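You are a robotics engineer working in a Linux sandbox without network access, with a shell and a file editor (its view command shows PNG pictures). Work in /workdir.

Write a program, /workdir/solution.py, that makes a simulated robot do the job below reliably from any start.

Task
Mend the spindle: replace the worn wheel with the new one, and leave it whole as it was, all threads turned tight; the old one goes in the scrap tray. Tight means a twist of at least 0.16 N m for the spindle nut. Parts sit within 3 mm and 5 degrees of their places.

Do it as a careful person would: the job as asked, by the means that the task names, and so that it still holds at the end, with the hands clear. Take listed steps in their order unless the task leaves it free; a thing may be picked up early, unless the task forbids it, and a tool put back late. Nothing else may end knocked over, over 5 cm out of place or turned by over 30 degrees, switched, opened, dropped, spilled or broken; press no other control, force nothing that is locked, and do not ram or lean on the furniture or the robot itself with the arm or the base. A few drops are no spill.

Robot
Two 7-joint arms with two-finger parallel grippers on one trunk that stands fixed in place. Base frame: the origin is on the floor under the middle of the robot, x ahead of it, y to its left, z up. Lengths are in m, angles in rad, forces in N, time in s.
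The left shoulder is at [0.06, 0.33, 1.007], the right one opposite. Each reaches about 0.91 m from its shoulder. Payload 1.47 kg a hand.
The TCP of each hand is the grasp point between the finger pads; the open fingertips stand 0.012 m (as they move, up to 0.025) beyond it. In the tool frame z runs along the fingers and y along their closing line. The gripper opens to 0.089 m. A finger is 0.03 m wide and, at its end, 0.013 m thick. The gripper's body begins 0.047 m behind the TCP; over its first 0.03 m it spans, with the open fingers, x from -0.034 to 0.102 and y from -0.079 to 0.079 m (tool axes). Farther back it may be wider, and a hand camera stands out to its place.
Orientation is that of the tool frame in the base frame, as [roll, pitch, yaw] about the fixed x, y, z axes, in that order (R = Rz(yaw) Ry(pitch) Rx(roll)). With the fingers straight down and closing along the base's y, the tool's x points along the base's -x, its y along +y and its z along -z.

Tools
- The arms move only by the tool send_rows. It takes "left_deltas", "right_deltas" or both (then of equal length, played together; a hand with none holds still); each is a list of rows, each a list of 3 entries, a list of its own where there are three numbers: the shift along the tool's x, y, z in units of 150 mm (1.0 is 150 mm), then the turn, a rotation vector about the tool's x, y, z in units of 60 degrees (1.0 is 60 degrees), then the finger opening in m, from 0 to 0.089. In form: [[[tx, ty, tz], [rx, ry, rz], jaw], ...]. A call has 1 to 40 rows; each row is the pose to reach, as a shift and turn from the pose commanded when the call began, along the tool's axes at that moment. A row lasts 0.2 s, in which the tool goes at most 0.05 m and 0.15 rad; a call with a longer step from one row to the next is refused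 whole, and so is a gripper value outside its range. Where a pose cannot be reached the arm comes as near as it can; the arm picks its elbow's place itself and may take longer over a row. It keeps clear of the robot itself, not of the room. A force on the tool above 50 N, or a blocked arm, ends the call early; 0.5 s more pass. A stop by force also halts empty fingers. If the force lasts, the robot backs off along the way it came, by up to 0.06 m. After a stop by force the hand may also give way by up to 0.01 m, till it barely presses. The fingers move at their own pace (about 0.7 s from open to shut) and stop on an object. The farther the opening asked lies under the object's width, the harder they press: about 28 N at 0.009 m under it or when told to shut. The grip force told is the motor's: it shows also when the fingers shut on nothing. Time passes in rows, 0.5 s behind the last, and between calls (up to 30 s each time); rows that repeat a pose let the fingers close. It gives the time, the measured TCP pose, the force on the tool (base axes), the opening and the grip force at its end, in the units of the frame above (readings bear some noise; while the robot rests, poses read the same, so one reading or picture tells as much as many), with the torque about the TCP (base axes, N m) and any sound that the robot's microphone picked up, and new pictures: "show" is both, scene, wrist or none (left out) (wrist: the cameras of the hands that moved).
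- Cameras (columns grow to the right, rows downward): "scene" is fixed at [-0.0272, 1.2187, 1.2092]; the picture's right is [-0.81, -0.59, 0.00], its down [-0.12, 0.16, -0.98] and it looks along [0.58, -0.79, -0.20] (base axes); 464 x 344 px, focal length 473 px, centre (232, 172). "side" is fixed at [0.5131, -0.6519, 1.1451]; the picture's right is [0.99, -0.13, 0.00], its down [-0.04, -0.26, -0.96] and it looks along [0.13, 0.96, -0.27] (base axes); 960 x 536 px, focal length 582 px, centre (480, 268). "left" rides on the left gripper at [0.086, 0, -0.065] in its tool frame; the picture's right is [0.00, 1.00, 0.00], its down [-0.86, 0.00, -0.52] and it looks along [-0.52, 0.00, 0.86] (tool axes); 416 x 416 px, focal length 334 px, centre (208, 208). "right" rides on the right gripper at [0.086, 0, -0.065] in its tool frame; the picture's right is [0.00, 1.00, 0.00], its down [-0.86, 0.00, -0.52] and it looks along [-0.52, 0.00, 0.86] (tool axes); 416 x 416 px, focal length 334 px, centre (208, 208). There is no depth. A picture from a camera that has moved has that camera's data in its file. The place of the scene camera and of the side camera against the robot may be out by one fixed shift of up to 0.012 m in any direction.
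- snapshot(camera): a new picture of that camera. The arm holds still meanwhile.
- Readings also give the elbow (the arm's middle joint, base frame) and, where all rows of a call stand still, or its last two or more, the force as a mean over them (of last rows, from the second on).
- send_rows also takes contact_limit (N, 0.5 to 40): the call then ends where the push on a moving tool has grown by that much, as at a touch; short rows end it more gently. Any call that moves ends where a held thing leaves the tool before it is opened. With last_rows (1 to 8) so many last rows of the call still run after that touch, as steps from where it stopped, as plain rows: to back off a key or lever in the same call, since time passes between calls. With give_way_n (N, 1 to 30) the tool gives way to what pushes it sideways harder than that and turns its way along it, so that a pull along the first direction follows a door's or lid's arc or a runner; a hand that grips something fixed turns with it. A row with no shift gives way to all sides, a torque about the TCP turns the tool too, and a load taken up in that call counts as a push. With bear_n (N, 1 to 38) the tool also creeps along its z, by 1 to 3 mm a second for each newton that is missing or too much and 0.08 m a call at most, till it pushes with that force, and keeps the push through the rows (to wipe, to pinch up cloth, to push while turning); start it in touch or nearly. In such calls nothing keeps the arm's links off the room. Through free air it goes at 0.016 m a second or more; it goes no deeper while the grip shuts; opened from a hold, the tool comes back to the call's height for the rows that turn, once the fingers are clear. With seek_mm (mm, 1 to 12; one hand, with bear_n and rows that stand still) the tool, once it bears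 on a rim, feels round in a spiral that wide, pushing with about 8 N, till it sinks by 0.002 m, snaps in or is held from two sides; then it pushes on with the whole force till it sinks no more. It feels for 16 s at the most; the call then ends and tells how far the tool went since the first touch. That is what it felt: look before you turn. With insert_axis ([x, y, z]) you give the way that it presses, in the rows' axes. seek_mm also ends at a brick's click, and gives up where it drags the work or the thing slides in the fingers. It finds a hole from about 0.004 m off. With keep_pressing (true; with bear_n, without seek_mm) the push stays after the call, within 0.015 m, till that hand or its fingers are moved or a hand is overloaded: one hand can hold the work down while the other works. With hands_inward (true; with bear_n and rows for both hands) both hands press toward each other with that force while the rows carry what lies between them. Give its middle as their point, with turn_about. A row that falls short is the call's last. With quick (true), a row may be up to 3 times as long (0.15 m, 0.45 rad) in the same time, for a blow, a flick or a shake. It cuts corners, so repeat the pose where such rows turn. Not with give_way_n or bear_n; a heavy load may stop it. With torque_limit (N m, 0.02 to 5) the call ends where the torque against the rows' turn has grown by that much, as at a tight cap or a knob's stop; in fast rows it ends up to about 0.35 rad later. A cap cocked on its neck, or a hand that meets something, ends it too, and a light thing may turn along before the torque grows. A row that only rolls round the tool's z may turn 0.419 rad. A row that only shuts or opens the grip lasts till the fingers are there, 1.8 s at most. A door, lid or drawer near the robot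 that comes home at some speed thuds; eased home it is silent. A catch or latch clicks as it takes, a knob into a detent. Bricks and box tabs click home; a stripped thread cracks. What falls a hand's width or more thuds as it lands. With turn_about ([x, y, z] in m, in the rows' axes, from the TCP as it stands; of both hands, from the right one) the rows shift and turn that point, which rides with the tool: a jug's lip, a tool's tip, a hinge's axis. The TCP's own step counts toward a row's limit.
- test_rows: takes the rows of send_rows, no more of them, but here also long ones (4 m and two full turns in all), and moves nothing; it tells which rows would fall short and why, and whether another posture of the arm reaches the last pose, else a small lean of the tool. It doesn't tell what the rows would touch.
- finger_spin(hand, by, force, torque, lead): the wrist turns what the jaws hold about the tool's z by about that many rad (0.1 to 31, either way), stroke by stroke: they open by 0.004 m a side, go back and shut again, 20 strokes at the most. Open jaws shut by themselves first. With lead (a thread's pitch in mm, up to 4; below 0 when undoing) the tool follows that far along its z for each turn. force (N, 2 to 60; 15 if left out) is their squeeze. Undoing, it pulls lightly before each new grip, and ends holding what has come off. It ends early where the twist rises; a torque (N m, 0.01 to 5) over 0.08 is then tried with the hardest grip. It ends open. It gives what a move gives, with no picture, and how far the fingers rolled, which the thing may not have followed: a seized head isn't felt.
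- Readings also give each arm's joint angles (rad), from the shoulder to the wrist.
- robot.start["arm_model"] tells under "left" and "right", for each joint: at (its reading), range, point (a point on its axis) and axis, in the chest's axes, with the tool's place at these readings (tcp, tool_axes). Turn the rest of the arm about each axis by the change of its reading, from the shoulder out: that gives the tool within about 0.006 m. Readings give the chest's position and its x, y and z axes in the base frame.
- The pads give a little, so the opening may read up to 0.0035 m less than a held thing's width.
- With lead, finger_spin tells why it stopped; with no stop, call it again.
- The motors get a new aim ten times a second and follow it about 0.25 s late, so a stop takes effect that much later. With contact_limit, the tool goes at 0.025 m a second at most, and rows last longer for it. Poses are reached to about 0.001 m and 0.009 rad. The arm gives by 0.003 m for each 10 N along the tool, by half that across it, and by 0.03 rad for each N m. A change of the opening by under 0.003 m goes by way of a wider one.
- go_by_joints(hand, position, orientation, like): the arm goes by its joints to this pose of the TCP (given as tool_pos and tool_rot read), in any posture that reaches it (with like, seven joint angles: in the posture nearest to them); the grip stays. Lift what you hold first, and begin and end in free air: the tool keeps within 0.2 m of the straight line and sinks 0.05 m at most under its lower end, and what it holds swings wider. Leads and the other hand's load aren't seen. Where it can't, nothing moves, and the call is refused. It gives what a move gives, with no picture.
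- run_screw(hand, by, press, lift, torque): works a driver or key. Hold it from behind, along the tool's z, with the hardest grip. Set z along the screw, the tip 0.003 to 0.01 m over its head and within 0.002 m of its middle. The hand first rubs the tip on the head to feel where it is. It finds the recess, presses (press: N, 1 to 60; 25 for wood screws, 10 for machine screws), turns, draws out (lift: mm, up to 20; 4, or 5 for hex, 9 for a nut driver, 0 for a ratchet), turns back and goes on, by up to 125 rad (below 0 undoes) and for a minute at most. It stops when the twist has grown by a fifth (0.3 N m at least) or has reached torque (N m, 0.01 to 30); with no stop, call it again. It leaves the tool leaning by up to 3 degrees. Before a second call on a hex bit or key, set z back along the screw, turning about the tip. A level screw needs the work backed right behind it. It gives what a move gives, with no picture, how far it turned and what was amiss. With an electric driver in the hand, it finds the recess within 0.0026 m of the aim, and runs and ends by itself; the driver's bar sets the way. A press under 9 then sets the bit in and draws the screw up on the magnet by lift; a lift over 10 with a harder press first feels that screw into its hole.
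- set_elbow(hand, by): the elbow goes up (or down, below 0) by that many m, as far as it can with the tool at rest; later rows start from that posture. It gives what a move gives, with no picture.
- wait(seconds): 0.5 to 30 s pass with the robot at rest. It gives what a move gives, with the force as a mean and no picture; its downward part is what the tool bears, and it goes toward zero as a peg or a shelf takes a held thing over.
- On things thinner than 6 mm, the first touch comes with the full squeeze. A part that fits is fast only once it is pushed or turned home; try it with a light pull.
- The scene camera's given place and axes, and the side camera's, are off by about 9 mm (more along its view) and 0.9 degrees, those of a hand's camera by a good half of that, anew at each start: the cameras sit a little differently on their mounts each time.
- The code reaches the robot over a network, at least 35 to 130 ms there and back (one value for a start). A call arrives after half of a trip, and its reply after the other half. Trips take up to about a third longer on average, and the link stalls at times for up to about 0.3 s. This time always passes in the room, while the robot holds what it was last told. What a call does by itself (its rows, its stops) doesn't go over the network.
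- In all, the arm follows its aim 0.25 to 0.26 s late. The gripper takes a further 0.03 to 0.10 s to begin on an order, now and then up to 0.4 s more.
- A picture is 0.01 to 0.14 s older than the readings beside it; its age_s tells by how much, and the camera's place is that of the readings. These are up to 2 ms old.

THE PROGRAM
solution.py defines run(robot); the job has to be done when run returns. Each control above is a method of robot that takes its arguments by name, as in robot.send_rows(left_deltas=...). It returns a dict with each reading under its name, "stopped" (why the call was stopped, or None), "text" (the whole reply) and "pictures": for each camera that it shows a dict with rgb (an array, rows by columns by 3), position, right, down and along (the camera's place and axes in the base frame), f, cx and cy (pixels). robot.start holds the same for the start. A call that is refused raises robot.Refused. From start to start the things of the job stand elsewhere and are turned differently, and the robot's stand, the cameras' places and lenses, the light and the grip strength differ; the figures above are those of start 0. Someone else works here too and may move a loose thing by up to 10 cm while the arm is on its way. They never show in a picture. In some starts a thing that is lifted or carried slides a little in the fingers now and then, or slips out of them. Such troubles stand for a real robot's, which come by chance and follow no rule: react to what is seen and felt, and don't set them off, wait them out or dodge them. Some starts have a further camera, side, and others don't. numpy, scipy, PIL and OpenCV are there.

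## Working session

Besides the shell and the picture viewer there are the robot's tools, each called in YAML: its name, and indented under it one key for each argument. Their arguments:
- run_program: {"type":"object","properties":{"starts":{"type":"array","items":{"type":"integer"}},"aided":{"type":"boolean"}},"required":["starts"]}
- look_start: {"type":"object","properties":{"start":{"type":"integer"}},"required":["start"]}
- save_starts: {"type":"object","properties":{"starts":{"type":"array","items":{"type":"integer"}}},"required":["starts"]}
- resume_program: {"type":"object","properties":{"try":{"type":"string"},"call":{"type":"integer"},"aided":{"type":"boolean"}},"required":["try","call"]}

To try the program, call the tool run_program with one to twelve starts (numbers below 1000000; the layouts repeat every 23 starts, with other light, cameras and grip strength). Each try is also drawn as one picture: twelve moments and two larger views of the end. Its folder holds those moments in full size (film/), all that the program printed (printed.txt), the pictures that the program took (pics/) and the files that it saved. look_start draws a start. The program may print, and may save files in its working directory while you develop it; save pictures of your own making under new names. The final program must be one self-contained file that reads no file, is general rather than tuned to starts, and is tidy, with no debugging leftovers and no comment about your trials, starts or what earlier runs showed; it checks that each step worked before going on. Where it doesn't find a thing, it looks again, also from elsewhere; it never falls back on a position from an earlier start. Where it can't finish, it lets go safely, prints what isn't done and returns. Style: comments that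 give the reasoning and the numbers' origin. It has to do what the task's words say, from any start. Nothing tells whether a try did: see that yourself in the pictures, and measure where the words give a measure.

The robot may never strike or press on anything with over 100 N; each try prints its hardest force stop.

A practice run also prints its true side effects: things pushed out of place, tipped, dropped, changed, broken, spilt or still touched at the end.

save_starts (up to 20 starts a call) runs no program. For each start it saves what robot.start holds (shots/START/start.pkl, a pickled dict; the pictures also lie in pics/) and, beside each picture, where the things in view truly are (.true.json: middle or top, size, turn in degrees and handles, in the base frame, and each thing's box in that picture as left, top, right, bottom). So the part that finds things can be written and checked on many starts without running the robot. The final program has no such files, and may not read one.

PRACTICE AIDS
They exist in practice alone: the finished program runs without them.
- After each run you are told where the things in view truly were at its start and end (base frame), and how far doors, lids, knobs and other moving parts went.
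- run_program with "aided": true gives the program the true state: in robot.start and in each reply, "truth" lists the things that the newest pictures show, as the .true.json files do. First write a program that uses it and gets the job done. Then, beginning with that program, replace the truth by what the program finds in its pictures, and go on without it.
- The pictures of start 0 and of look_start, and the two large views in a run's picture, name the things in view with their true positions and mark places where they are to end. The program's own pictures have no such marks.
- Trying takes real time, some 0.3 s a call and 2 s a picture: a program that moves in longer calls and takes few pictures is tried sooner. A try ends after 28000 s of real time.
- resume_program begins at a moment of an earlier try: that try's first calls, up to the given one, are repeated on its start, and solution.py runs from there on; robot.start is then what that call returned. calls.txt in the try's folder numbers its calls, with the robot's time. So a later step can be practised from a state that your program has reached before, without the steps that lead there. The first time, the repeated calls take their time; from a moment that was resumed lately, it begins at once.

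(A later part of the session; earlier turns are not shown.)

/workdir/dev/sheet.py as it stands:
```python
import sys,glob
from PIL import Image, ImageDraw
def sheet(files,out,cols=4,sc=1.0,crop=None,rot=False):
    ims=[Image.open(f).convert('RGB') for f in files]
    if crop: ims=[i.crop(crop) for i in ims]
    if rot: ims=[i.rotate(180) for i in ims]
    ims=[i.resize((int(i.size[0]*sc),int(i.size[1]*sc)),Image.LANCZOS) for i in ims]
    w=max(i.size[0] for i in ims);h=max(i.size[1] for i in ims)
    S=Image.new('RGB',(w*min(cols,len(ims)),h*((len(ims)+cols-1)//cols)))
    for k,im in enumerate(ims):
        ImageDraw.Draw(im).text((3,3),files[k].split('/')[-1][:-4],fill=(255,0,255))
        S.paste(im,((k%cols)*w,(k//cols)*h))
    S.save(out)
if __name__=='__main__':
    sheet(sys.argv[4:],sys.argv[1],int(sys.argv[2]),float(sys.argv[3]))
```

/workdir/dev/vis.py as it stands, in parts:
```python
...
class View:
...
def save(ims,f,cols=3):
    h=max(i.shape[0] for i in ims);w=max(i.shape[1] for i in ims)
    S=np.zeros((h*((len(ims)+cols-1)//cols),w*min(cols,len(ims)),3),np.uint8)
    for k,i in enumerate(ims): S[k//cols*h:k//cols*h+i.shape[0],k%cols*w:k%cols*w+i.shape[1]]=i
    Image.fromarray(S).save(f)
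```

View /workdir/start0/pics/000_side.png

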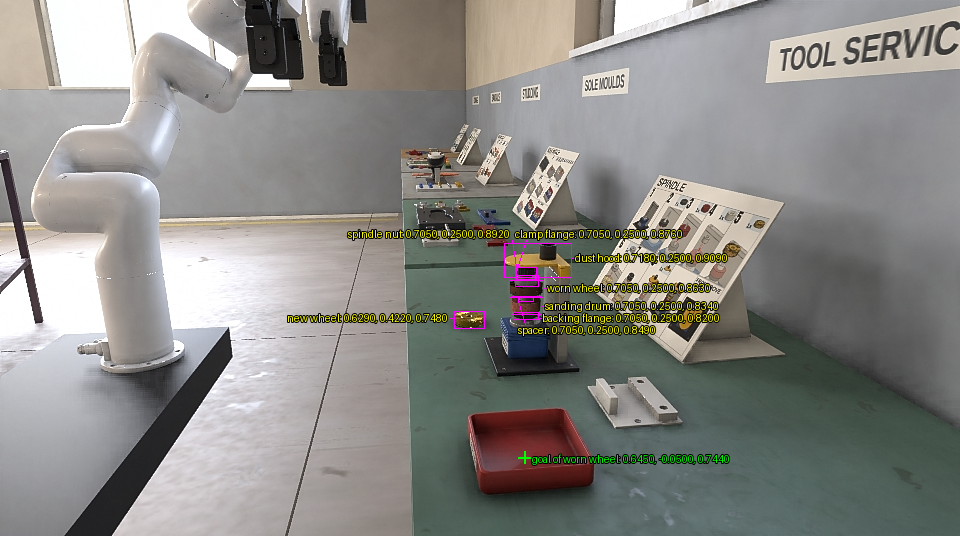

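View /workdir/v/l0.png

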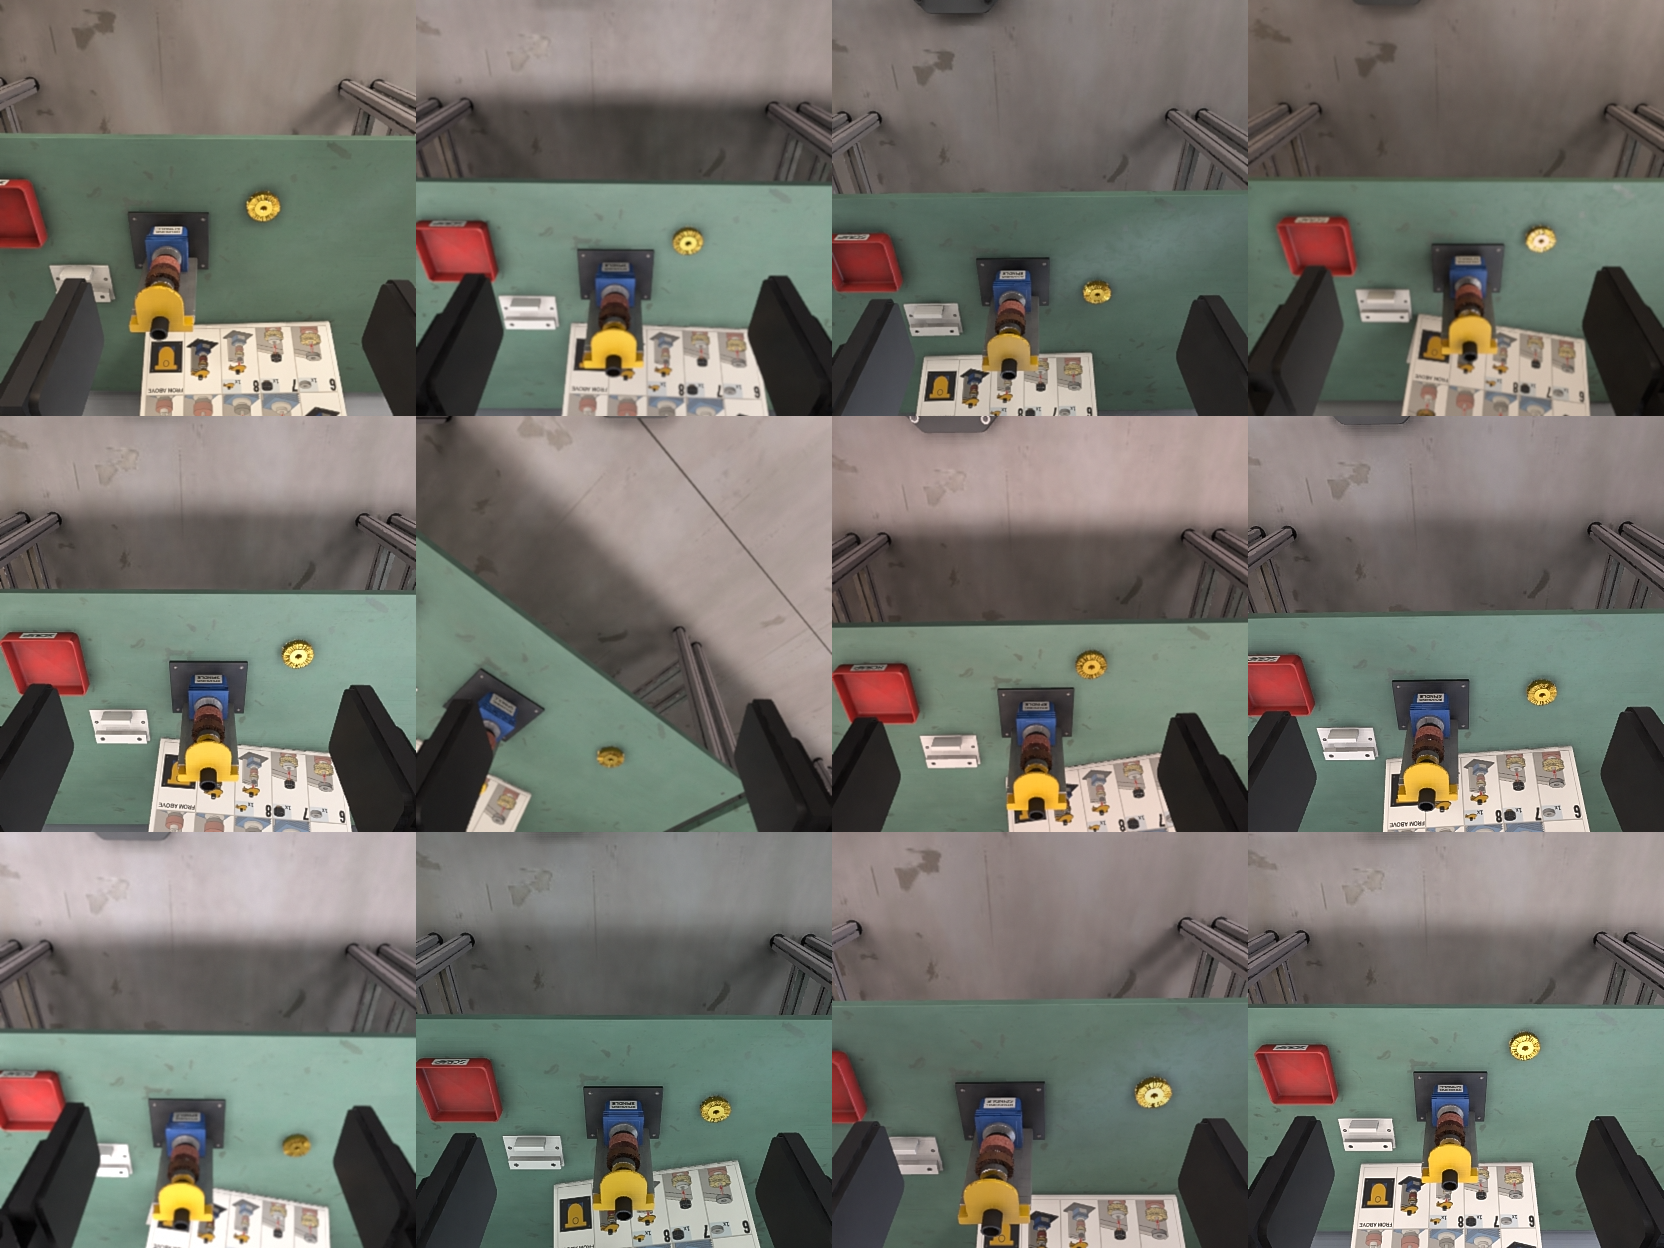

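```bash
cd /workdir; for r in 005_start0 006_start0 007_start0 008_start0 011_start0; do echo $r; ls runs/$r/pics | grep png | tr '\n' ' '; echo; done; python3 dev/sheet.py v/a.png 4 1.0 $(ls runs/005_start0/pics/*left.png | head -16); python3 dev/sheet.py v/b.png 4 1.0 $(ls runs/006_start0/pics/*left.png | head -16)
```

```text
005_start0
000_left.png 000_right.png 000_scene.png 000_side.png 054_left.png 056_left.png 058_left.png 059_left.png 060_left.png 061_left.png 063_left.png 064_left.png 065_left.png 066_left.png 070_side.png 071_left.png 074_side.png 075_left.png 078_side.png 079_left.png 082_side.png 083_left.png 
006_start0
086_left.png 092_left.png 093_left.png 094_left.png 095_side.png 096_left.png 098_left.png 099_left.png 100_left.png 102_left.png 104_left.png 106_left.png 107_left.png 108_left.png 109_left.png 110_left.png 111_left.png 112_left.png 114_left.png 115_left.png 116_left.png 119_left.png 121_left.png 122_left.png 123_left.png 124_left.png 125_left.png 126_left.png 127_left.png 128_left.png 129_side.png 131_left.png 133_left.png 134_left.png 136_left.png 139_left.png 140_left.png 141_left.png 
007_start0
148_left.png 153_left.png 155_left.png 156_left.png 164_left.png 171_left.png 178_left.png 186_left.png 193_left.png 195_left.png 196_left.png 198_left.png 203_left.png 206_left.png 207_left.png 214_left.png 221_left.png 228_left.png 231_left.png 232_left.png 234_left.png 239_left.png 241_left.png 242_left.png 249_left.png 257_left.png 264_left.png 271_left.png 274_left.png 280_left.png 285_left.png 290_left.png 295_left.png 301_left.png 
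008_start0
306_left.png 308_left.png 310_left.png 312_left.png 314_left.png 316_left.png 318_left.png 320_left.png 322_left.png 324_left.png 326_left.png 328_left.png 330_left.png 332_left.png 334_left.png 336_left.png 338_left.png 341_left.png 343_left.png 345_left.png 347_left.png 349_left.png 351_left.png 354_left.png 355_left.png 361_left.png 362_left.png 365_left.png 368_left.png 371_left.png 374_left.png 377_left.png 379_left.png 
011_start0
000_left.png 000_right.png 000_scene.png 000_side.png 008_left.png 012_left.png 015_left.png 019_left.png 023_left.png 027_left.png 030_left.png 034_left.png 043_left.png 050_left.png 056_left.png 062_left.png 065_left.png 069_left.png 072_left.png 075_left.png 078_left.png 082_left.png 095_left.png 098_left.png 101_left.png 105_left.png 108_left.png 111_left.png 124_left.png 128_left.png 131_left.png 134_left.png 137_left.png 141_left.png 
```

View /workdir/v/a.png

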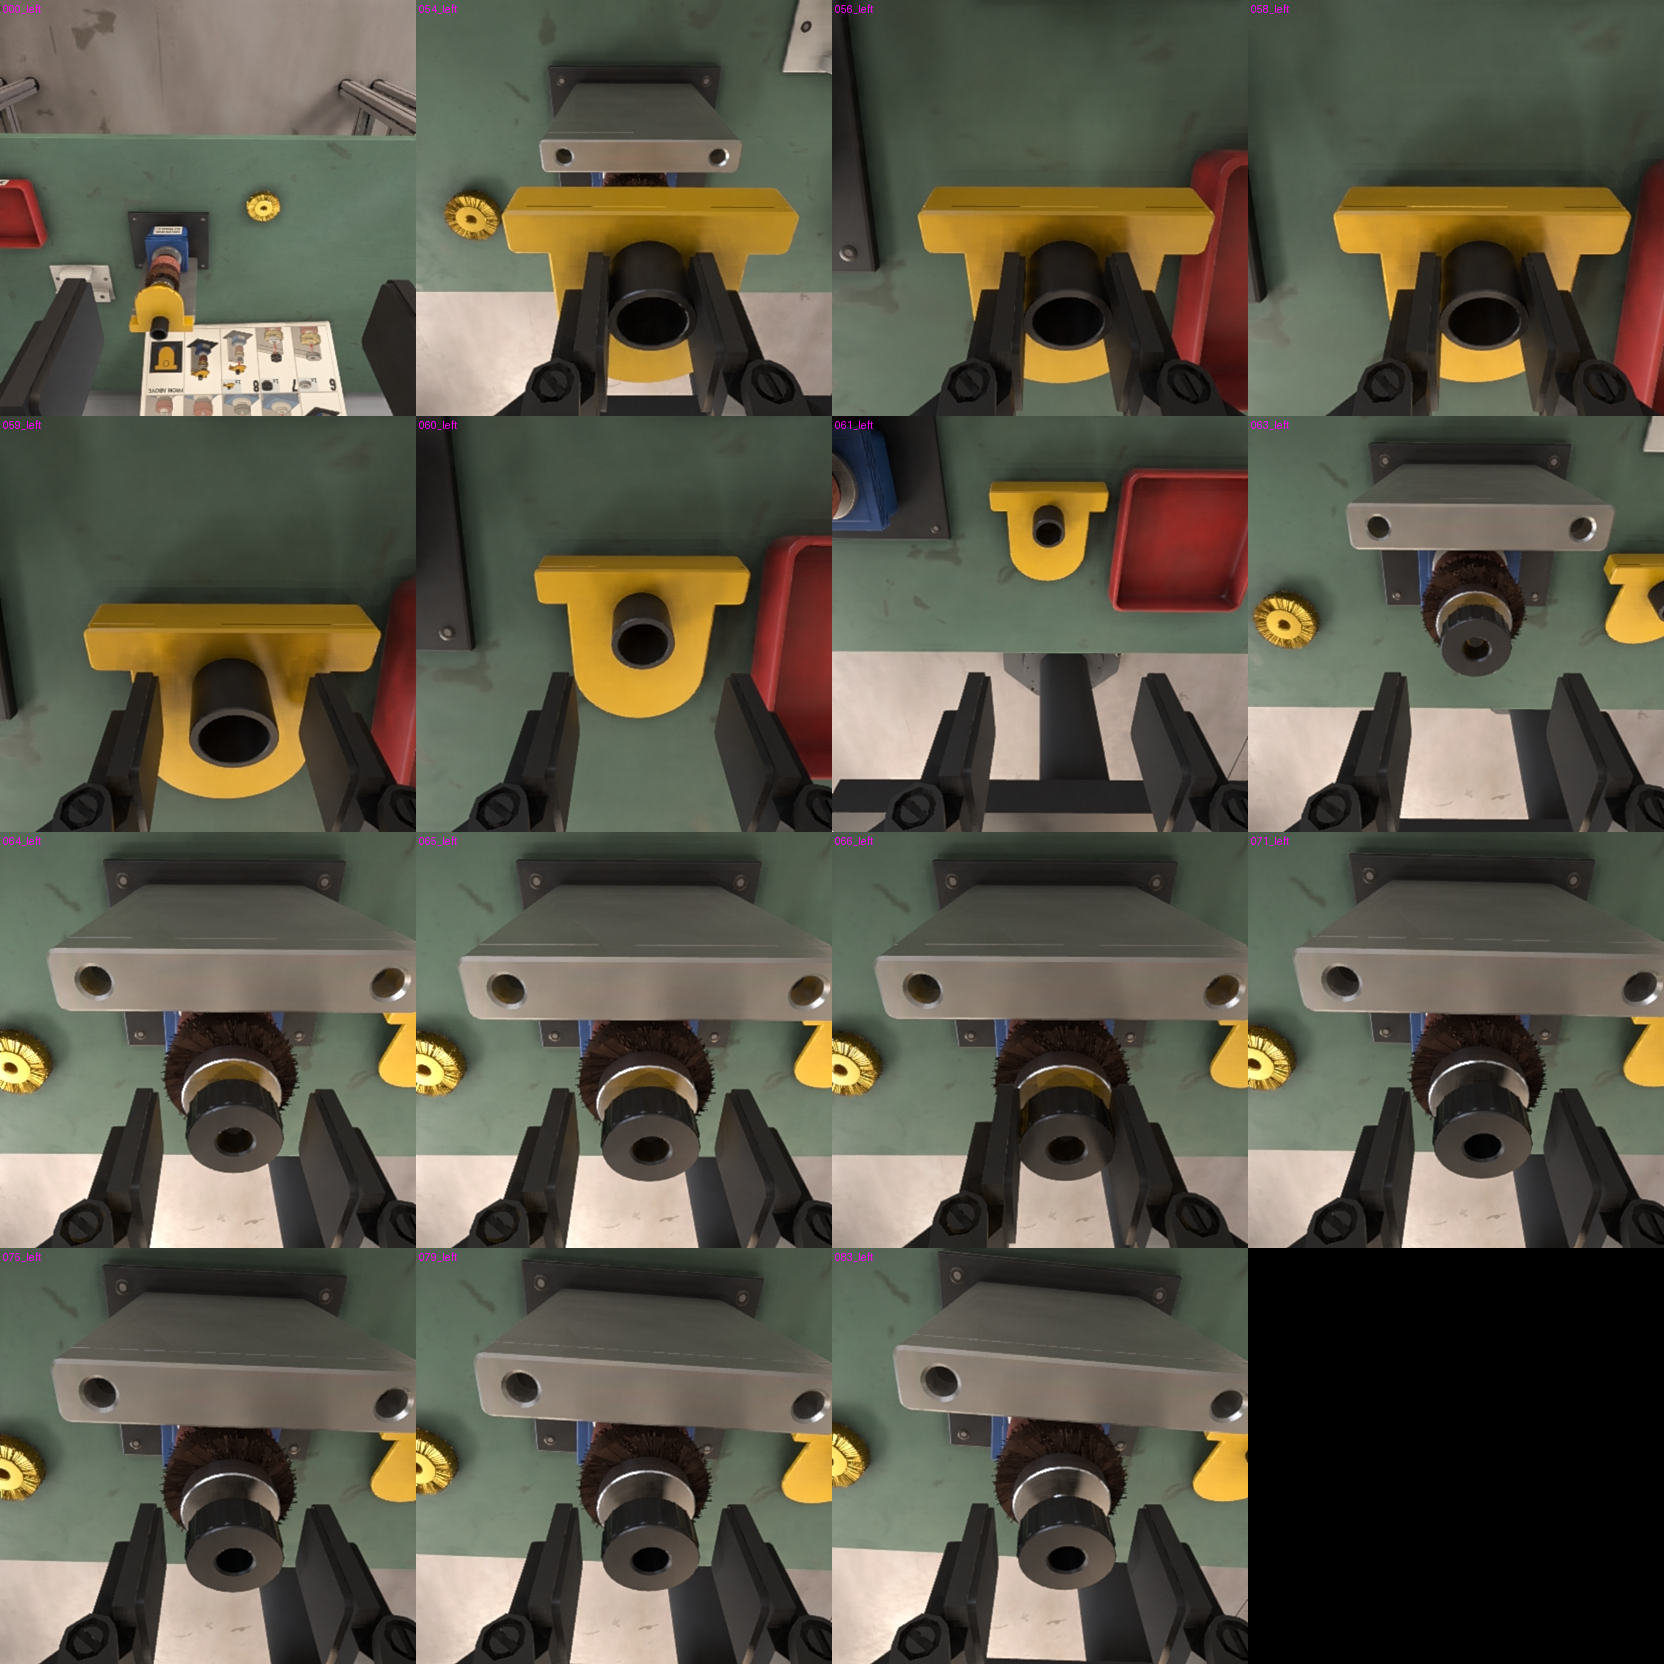

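View /workdir/v/b.png

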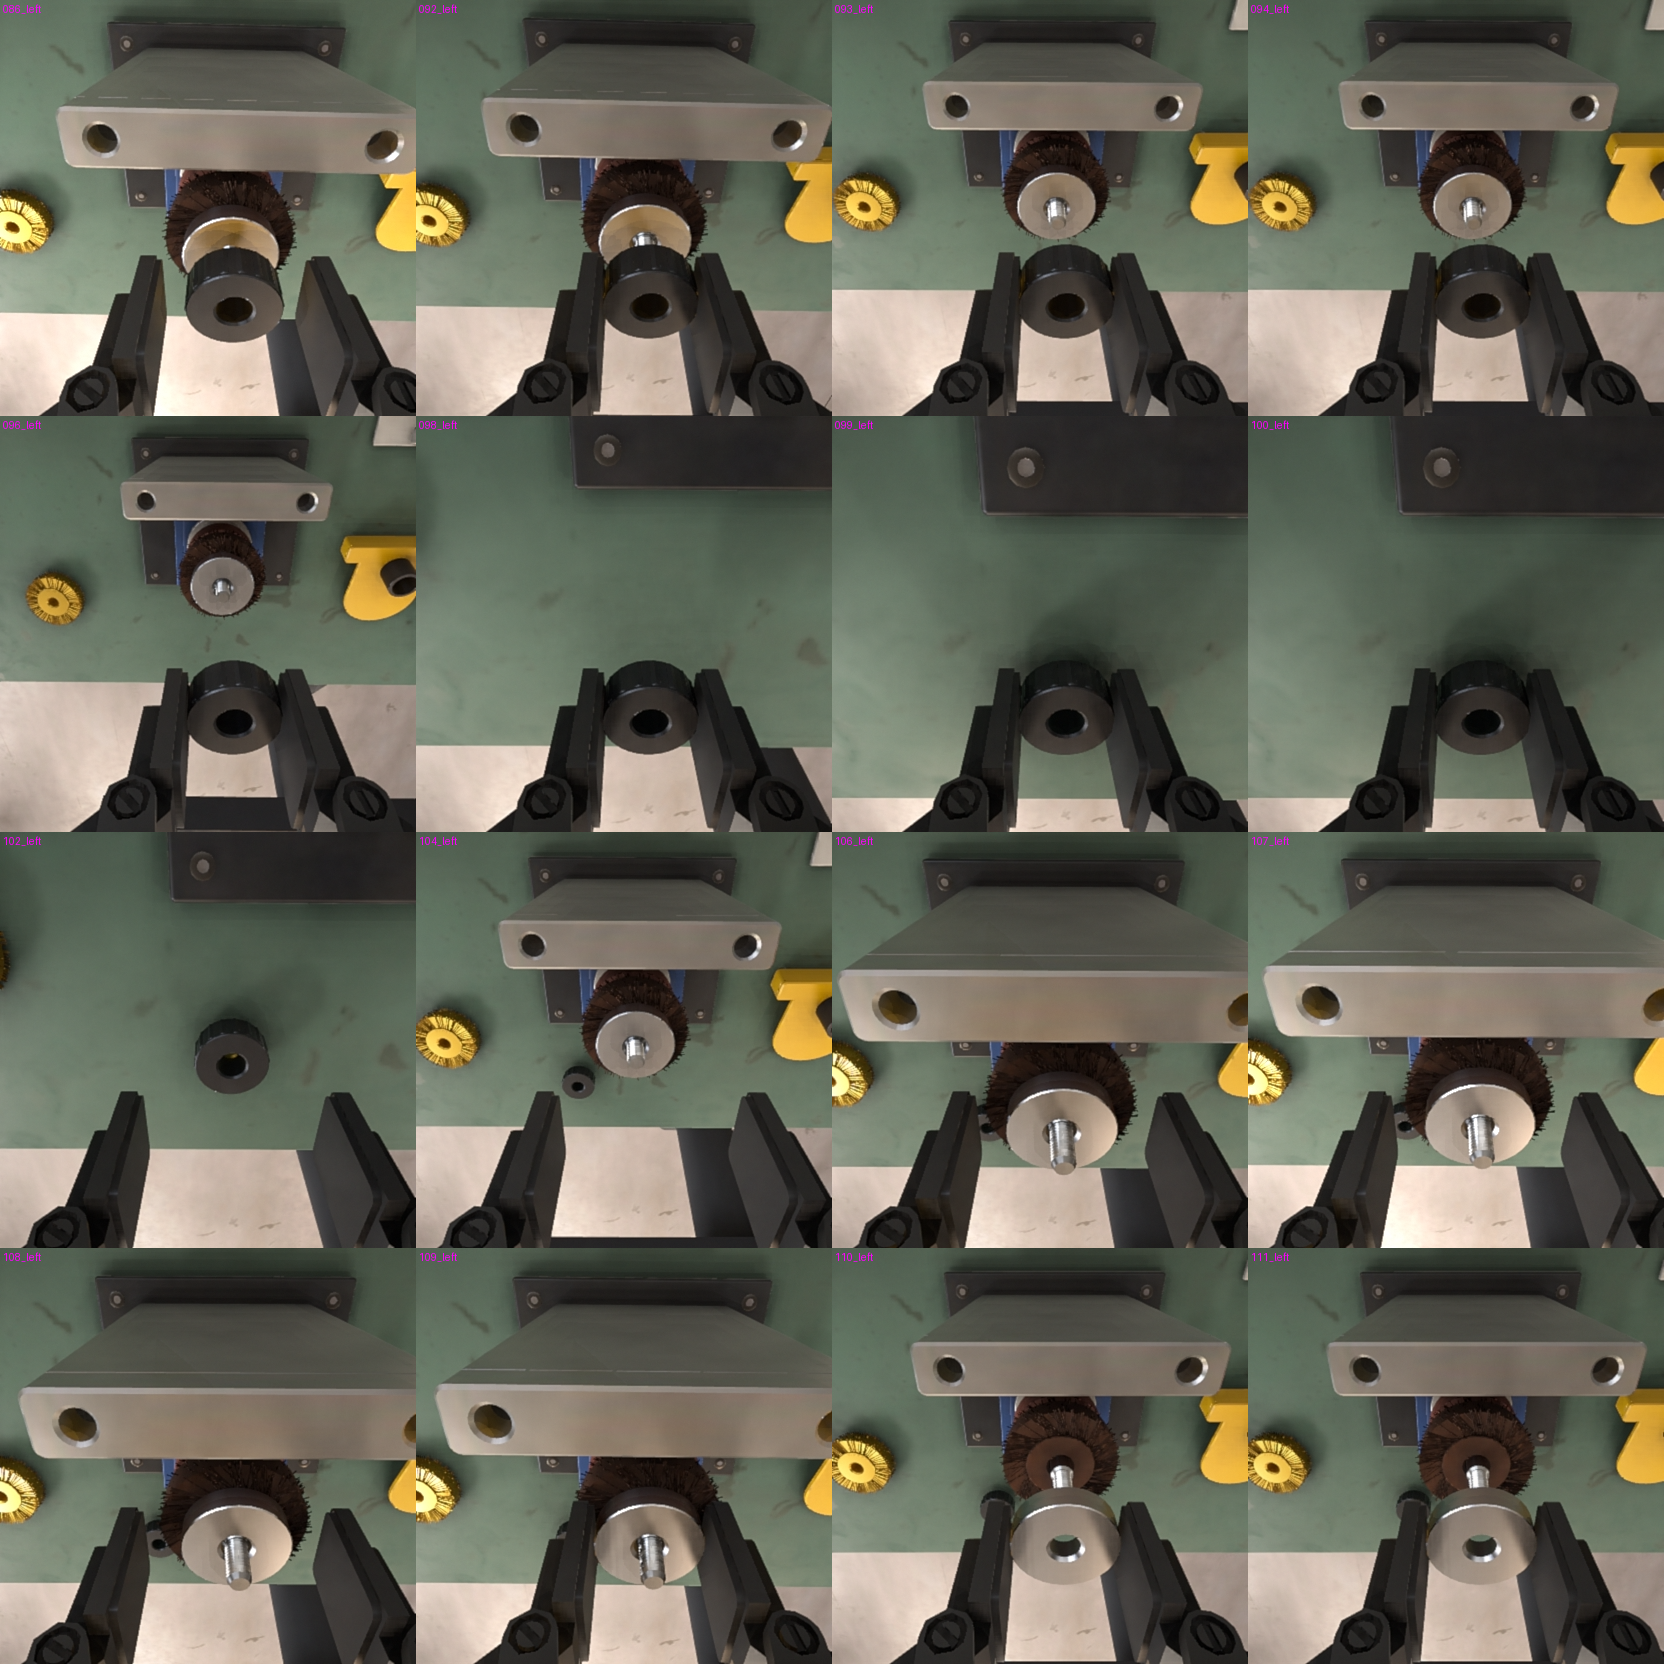

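```bash
cd /workdir; python3 dev/sheet.py v/a.png 5 0.85 $(ls runs/006_start0/pics/*left.png | tail -20); python3 dev/sheet.py v/b.png 5 0.85 $(ls runs/007_start0/pics/*left.png | head -20)
```

```text
(no output)
```

View /workdir/v/a.png

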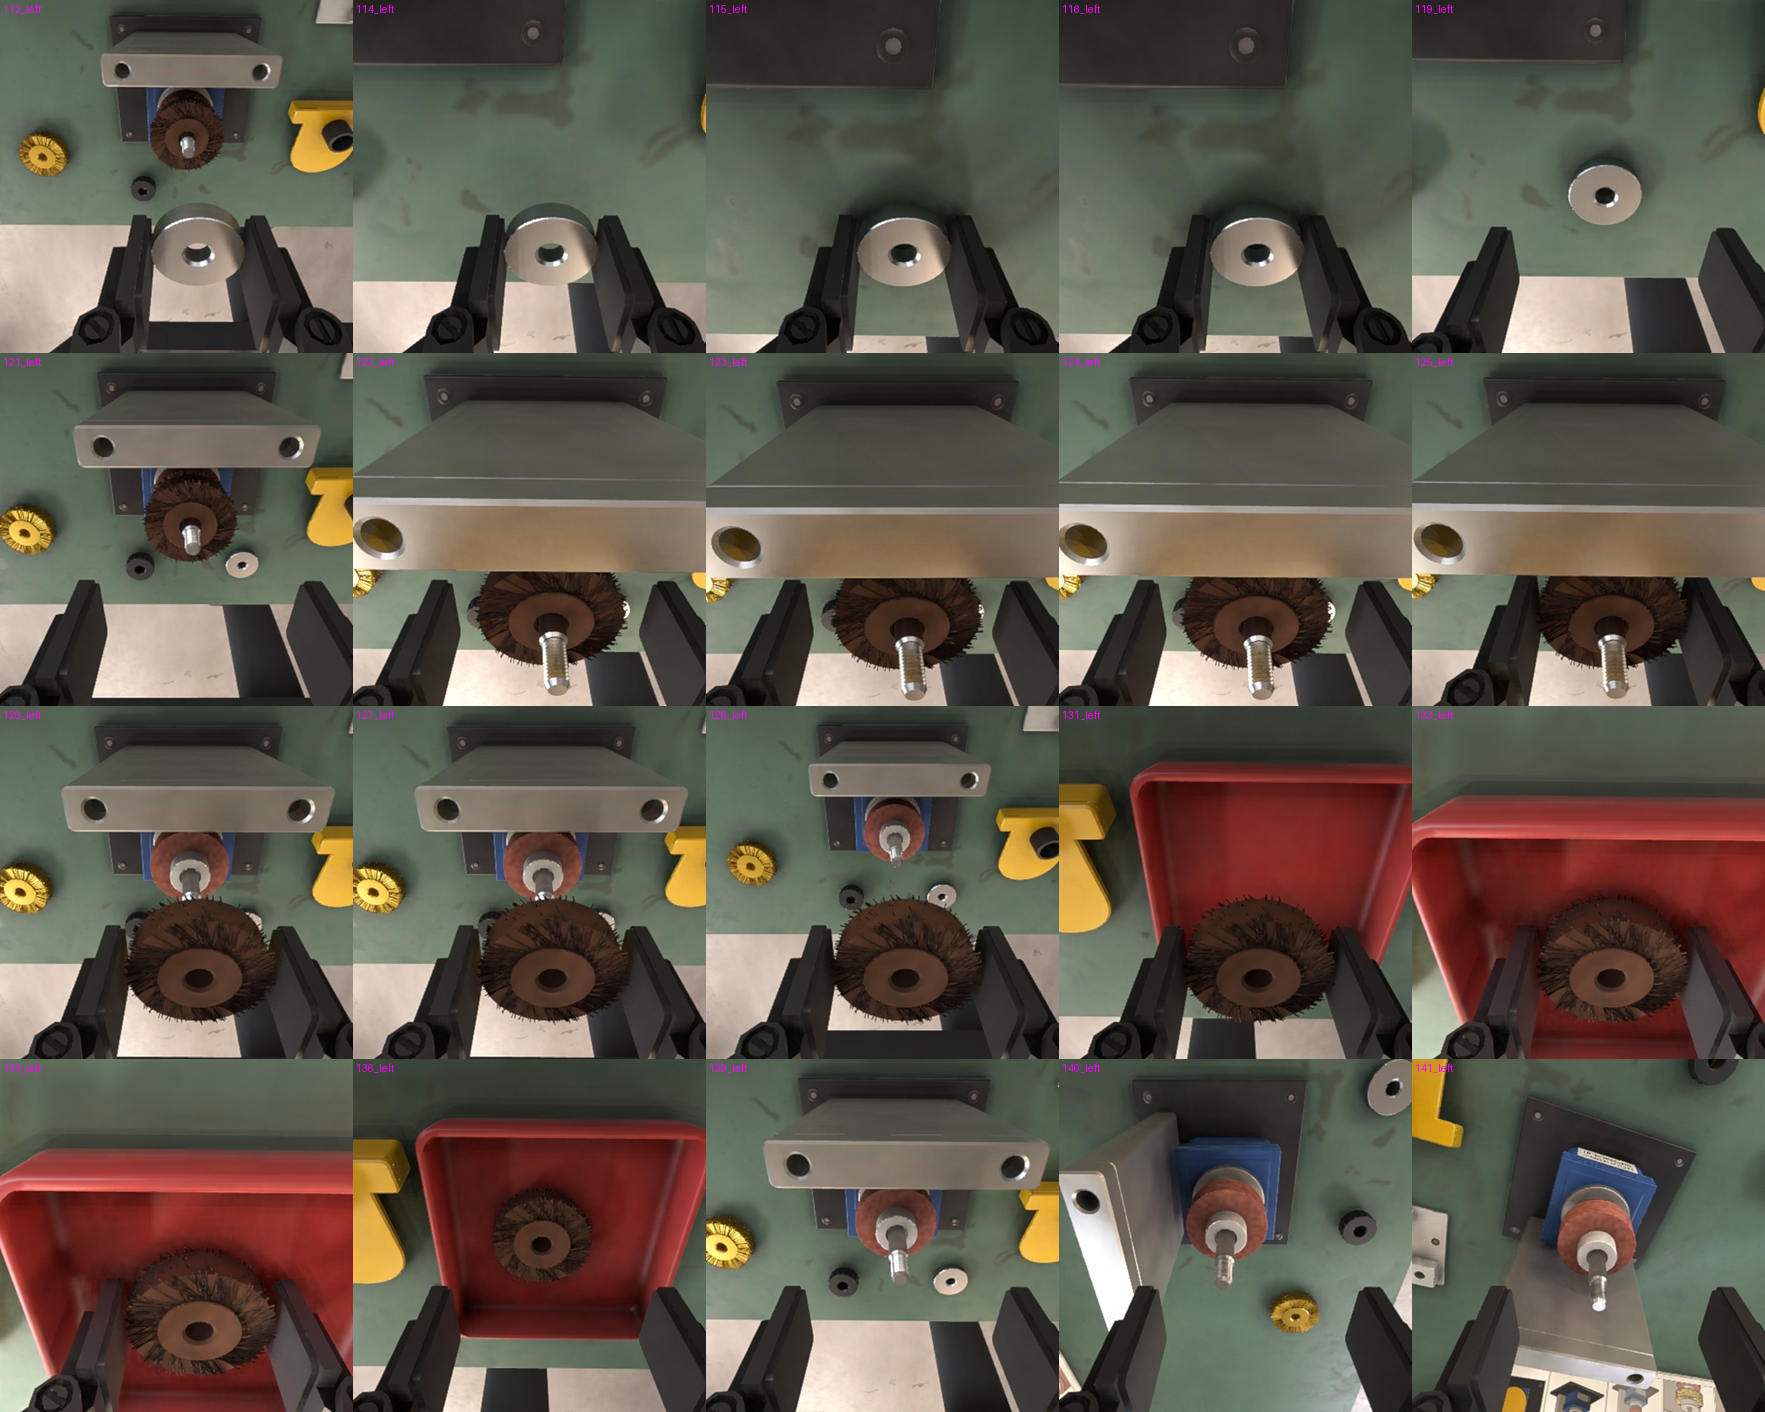

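View /workdir/v/b.png

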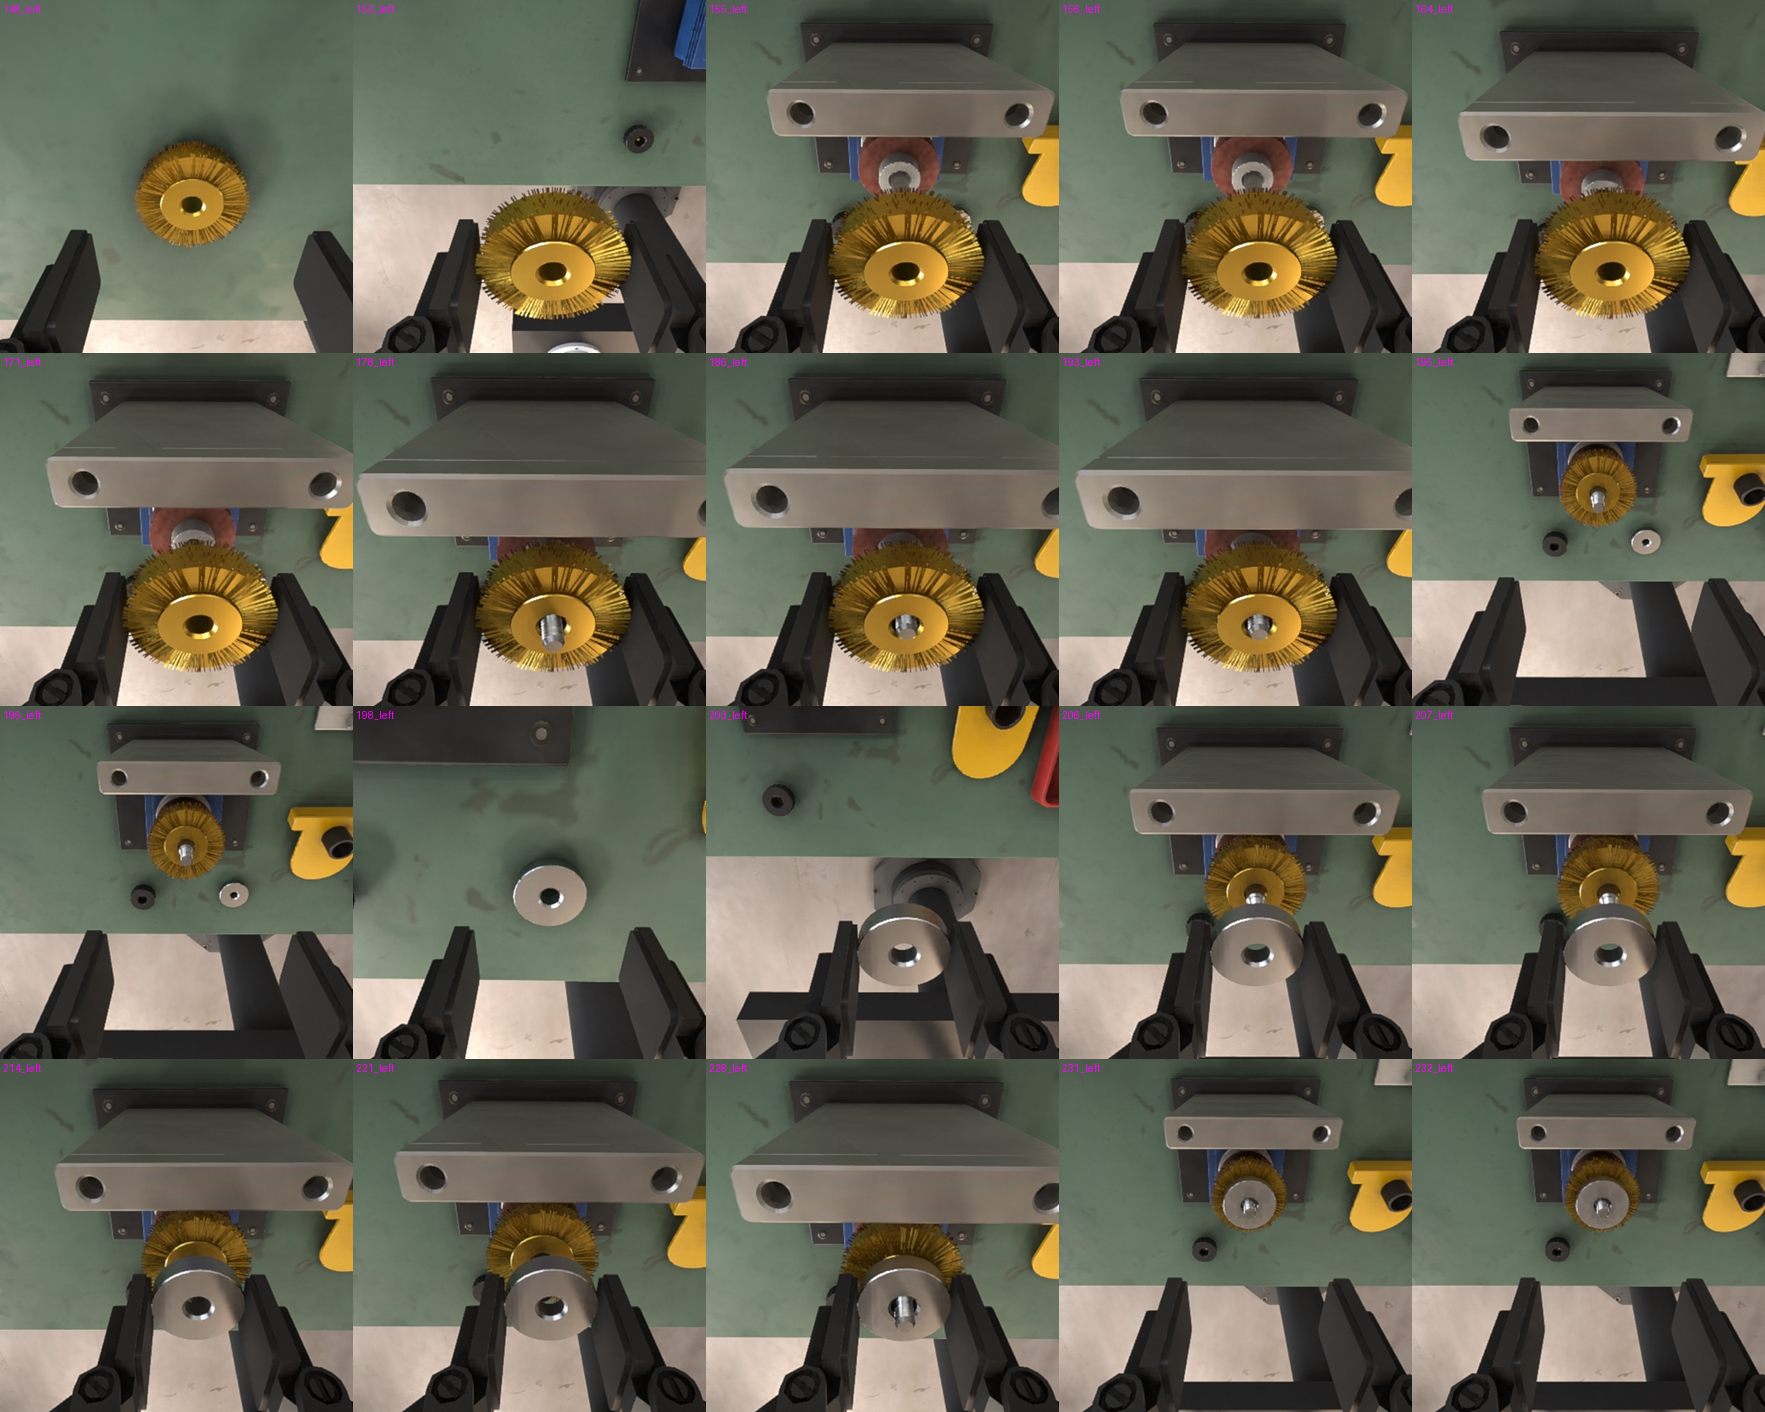

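```bash
cd /workdir; cat > dev/stats.py <<'E'
import sys; sys.path.insert(0,'dev')
from vis import *
import pickle
for s in range(23):
    st=pickle.load(open(f'shots/{s}/start.pkl','rb'))
    out=[]
    for h in ('left','right'):
        p=st['pictures'][h]; v=View(p)
        T=np.eye(4); T[:3,:3]=Rot.from_euler('xyz',st[h+'_tool_rot']).as_matrix(); T[:3,3]=st[h+'_tool_pos']
        M=np.linalg.inv(T)@v.nom
        out.append((h[0],np.round(M[:3,3]*1000,1).tolist(),round(p['f']),st[h+'_tool_pos']))
    h='right' if s in (5,13) else 'left'
    v=View(st['pictures'][h]); r=v.rgb.reshape(-1,3)
    g=r[(r[:,1]>r[:,0]*1.05)&(r[:,1]>r[:,2]*0.95)&(r[:,1]>50)]
    y=r[(r[:,0]>r[:,2]*1.8)&(r[:,1]>r[:,2]*1.6)&(r[:,1]>120)]
    b=r[(r[:,2]>r[:,0]*1.6)&(r[:,2]>r[:,1]*1.2)&(r[:,2]>60)]
    e=r[(r[:,0]>r[:,1]*1.9)&(r[:,0]>90)]
    print(s,out,[np.median(a,0).astype(int).tolist() if len(a) else None for a in (g,y,b,e)], list(st['pictures']))
m=pickle.load(open('dev/arm_model0.pkl','rb')); print(m)
E
python3 dev/stats.py
```

```text
0 [('l', [86.4, 0.8, -64.2], 334, [0.4074, 0.3315, 1.1992]), ('r', [86.6, -2.5, -64.7], 334, [0.3907, -0.0263, 1.1932])] [[94, 111, 94], [206, 157, 51], [48, 68, 105], [129, 41, 37]] ['scene', 'right', 'left', 'side']
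1 [('l', [87.2, 1.1, -66.0], 334, [0.3295, 0.2122, 1.1812]), ('r', [84.8, -0.1, -65.1], 334, [0.3747, -0.111, 1.1877])] [[123, 146, 131], [238, 189, 68], [49, 64, 101], [175, 66, 64]] ['scene', 'right', 'left', 'side']
2 [('l', [86.1, 0.3, -63.2], 334, [0.2963, 0.2546, 1.212]), ('r', [88.2, 1.2, -64.0], 334, [0.4609, -0.0457, 1.1256])] [[81, 100, 89], [183, 147, 73], [42, 59, 96], [122, 40, 39]] ['scene', 'right', 'left', 'side']
3 [('l', [86.3, -0.8, -64.0], 334, [0.3193, 0.2282, 1.2182]), ('r', [87.2, -0.0, -66.0], 334, [0.3838, -0.0761, 1.2106])] [[99, 118, 104], [217, 170, 67], [45, 64, 101], [146, 51, 48]] ['scene', 'right', 'left', 'side']
4 [('l', [85.7, -1.0, -64.7], 334, [0.3388, 0.1966, 1.1803]), ('r', [86.7, 0.6, -65.7], 334, [0.3833, -0.0798, 1.1111])] [[128, 152, 137], [246, 198, 77], [53, 70, 109], [180, 68, 66]] ['scene', 'right', 'left', 'side']
5 [('l', [86.1, 0.1, -64.7], 334, [0.3169, -0.0431, 1.1536]), ('r', [87.3, 1.3, -65.2], 334, [0.3327, -0.4194, 1.1288])] [[126, 151, 134], [252, 198, 75], [39, 57, 93], [185, 80, 78]] ['scene', 'right', 'left', 'side']
6 [('l', [87.9, 0.4, -65.1], 334, [0.2988, 0.2537, 1.1735]), ('r', [86.3, -0.4, -64.5], 334, [0.3192, -0.0246, 1.2058])] [[120, 137, 120], [247, 186, 59], [49, 65, 103], [168, 59, 56]] ['scene', 'right', 'left', 'side']
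7 [('l', [86.2, 1.9, -64.6], 334, [0.3, 0.2501, 1.1841]), ('r', [87.5, 0.6, -64.2], 334, [0.3199, -0.0298, 1.2089])] [[111, 134, 123], [239, 188, 71], [52, 68, 110], [160, 58, 58]] ['scene', 'right', 'left', 'side']
8 [('l', [84.1, -0.3, -59.8], 334, [0.3058, 0.2433, 1.1589]), ('r', [86.9, -0.3, -64.8], 334, [0.3821, -0.0866, 1.1897])] [[142, 172, 157], [254, 221, 75], [62, 84, 137], [215, 84, 83]] ['scene', 'right', 'left', 'side']
9 [('l', [85.1, -0.5, -63.1], 334, [0.3371, 0.1979, 1.1732]), ('r', [86.9, 0.2, -63.8], 334, [0.3805, -0.0948, 1.1147])] [[91, 120, 107], [201, 168, 56], [43, 64, 103], [130, 51, 49]] ['scene', 'right', 'left', 'side']
10 [('l', [86.0, 2.6, -63.7], 334, [0.3773, 0.266, 1.1194]), ('r', [85.3, -2.0, -65.2], 334, [0.3766, -0.1065, 1.1557])] [[91, 109, 99], [190, 147, 57], [43, 62, 104], [134, 43, 43]] ['scene', 'right', 'left', 'side']
11 [('l', [86.2, -0.5, -63.7], 334, [0.3327, 0.2071, 1.2192]), ('r', [87.6, -0.8, -65.2], 334, [0.3772, -0.1064, 1.1237])] [[117, 143, 128], [245, 194, 70], [55, 73, 112], [160, 60, 58]] ['scene', 'right', 'left', 'side']
12 [('l', [87.4, -0.1, -63.9], 334, [0.3913, 0.3537, 1.1245]), ('r', [85.3, 0.9, -64.7], 334, [0.318, -0.0369, 1.155])] [[108, 135, 121], [222, 175, 51], [45, 63, 101], [120, 38, 37]] ['scene', 'right', 'left', 'side']
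13 [('l', [88.1, 2.0, -64.4], 334, [0.3914, -0.0255, 1.0905]), ('r', [86.5, -0.5, -66.1], 334, [0.3645, -0.4611, 1.1268])] [[92, 112, 98], [195, 156, 55], [40, 58, 91], [137, 60, 57]] ['scene', 'right', 'left', 'side']
14 [('l', [86.1, 1.4, -61.5], 334, [0.3339, 0.2043, 1.1974]), ('r', [85.8, -1.4, -65.8], 334, [0.3765, -0.1069, 1.1826])] [[160, 188, 166], [254, 227, 96], [69, 94, 148], [227, 90, 85]] ['scene', 'right', 'left', 'side']
15 [('l', [87.6, 1.0, -65.5], 334, [0.3574, 0.2943, 1.1472]), ('r', [84.9, -0.7, -62.9], 334, [0.3811, -0.0916, 1.1814])] [[136, 162, 142], [253, 208, 74], [59, 82, 124], [174, 60, 55]] ['scene', 'right', 'left', 'side']
16 [('l', [86.1, -0.8, -62.8], 334, [0.3959, 0.2399, 1.1122]), ('r', [87.0, -0.1, -64.8], 334, [0.3887, -0.0533, 1.2046])] [[98, 120, 110], [211, 165, 47], [44, 65, 108], [133, 42, 40]] ['scene', 'right', 'left', 'side']
17 [('l', [85.7, 0.4, -64.9], 334, [0.3129, 0.2348, 1.184]), ('r', [86.5, 0.6, -64.9], 334, [0.3786, -0.1003, 1.1651])] [[97, 120, 104], [208, 164, 52], [44, 64, 99], [141, 52, 49]] ['scene', 'right', 'left', 'side']
18 [('l', [86.9, -0.3, -63.8], 334, [0.3152, 0.2324, 1.2037]), ('r', [85.4, -0.2, -65.1], 334, [0.3179, -0.0351, 1.1426])] [[127, 158, 146], [245, 201, 76], [54, 73, 113], [172, 67, 67]] ['scene', 'right', 'left', 'side']
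19 [('l', [86.7, 0.6, -63.3], 334, [0.3225, 0.2219, 1.1502]), ('r', [85.6, 1.4, -64.7], 334, [0.3768, -0.1055, 1.1759])] [[138, 153, 126], [254, 201, 75], [61, 75, 108], [192, 66, 59]] ['scene', 'right', 'left', 'side']
20 [('l', [87.2, -2.0, -65.1], 334, [0.3981, 0.3158, 1.1958]), ('r', [86.8, 0.2, -64.5], 334, [0.3182, -0.0405, 1.1727])] [[126, 153, 143], [249, 212, 98], [52, 73, 114], [149, 54, 50]] ['scene', 'right', 'left', 'side']
21 [('l', [84.1, 0.4, -63.5], 334, [0.3312, 0.2053, 1.1905]), ('r', [86.0, -0.2, -64.8], 334, [0.3773, -0.1052, 1.1571])] [[117, 147, 131], [242, 202, 88], [53, 74, 116], [168, 66, 63]] ['scene', 'right', 'left', 'side']
22 [('l', [88.2, -1.5, -64.2], 334, [0.367, 0.2831, 1.1251]), ('r', [87.1, 0.2, -64.9], 334, [0.3908, -0.0323, 1.1915])] [[84, 107, 94], [179, 146, 53], [40, 64, 106], [131, 47, 44]] ['scene', 'right', 'left', 'side']
{'left': {'at': [1.67237, -0.86324, -0.78941, 1.63991, -0.66637, 2.08183, -2.41606], 'range': [[-3.05433, 3.05433], [-2.02458, 2.05949], [-3.05433, 3.05433], [-0.05236, 3.15905], [-3.05433, 3.05433], [-1.65806, 3.10669], [-3.05433, 3.05433]], 'point': [[0.06, 0.33, 0.0], [0.06, 0.33, 0.0], [0.0826, 0.5515, 0.1904], [0.1172, 0.5238, 0.2185], [0.3504, 0.3814, 0.4392], [0.3504, 0.3814, 0.4392], [0.4072, 0.331, 0.3422]], 'axis': [[0.0, 0.0, -1.0], [0.9949, -0.1013, 0.0], [-0.077, -0.756, -0.65], [0.7474, 0.3877, -0.5395], [-0.653, 0.5782, -0.4891], [0.6631, 0.7485, -0.0005], [0.0004, 0.0003, 1.0]], 'slides': [False, False, False, False, False, False, False], 'tcp': [0.4071, 0.3309, 0.1924], 'tool_axes': [[-1.0, -0.0005, 0.0004], [-0.0005, 1.0, -0.0003], [-0.0004, -0.0003, -1.0]]}, 'right': {'at': [0.51033, -0.0096, 0.23021, 1.39626, 0.0014, 1.75371, -2.40157], 'range': [[-3.05433, 3.05433], [-2.02458, 2.05949],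 [-3.05433, 3.05433], [-0.05236, 3.15905], [-3.05433, 3.05433], [-1.65806, 3.10669], [-3.05433, 3.05433]], 'point': [[0.06, -0.33, 0.0], [0.06, -0.33, 0.0], [0.0576, -0.3314, 0.293], [0.0963, -0.2959, 0.2935], [0.3342, -0.0781, 0.4322], [0.3342, -0.0781, 0.4322], [0.3904, -0.0268, 0.3353]], 'axis': [[0.0, 0.0, 1.0], [-0.4884, 0.8726, 0.0], [-0.0083, -0.0047, 1.0], [-0.6746, 0.7382, -0.0022], [0.7255, 0.6636, 0.1827], [-0.6748, 0.738, -0.0008], [0.0011, -0.0001, -1.0]], 'slides': [False, False, False, False, False, False, False], 'tcp': [0.3906, -0.0268, 0.1855], 'tool_axes': [[-1.0, -0.0007, -0.0011], [-0.0007, 1.0, -0.0001], [0.0011, -0.0001, -1.0]]}}
```

```bash
cd /workdir; python3 - <<'E'
import sys; sys.path.insert(0,'dev')
from sheet import sheet
F=['006_start0/pics/099_left.png','006_start0/pics/114_left.png','007_start0/pics/153_left.png','006_start0/pics/102_left.png','006_start0/pics/119_left.png','007_start0/pics/148_left.png']
from PIL import Image
S=Image.new('RGB',(1680,1120))
for k,f in enumerate(F):
    im=Image.open('runs/'+f).convert('RGB')
    c=[(170,230,300,360),(170,230,300,360),(135,200,335,400),(180,170,290,280),(170,170,290,290),(150,150,300,300)][k]
    S.paste(im.crop(c).resize((560,560),Image.BICUBIC),(k%3*560,k//3*560))
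S.save('v/a.png')
E
```

```text
(no output)
```

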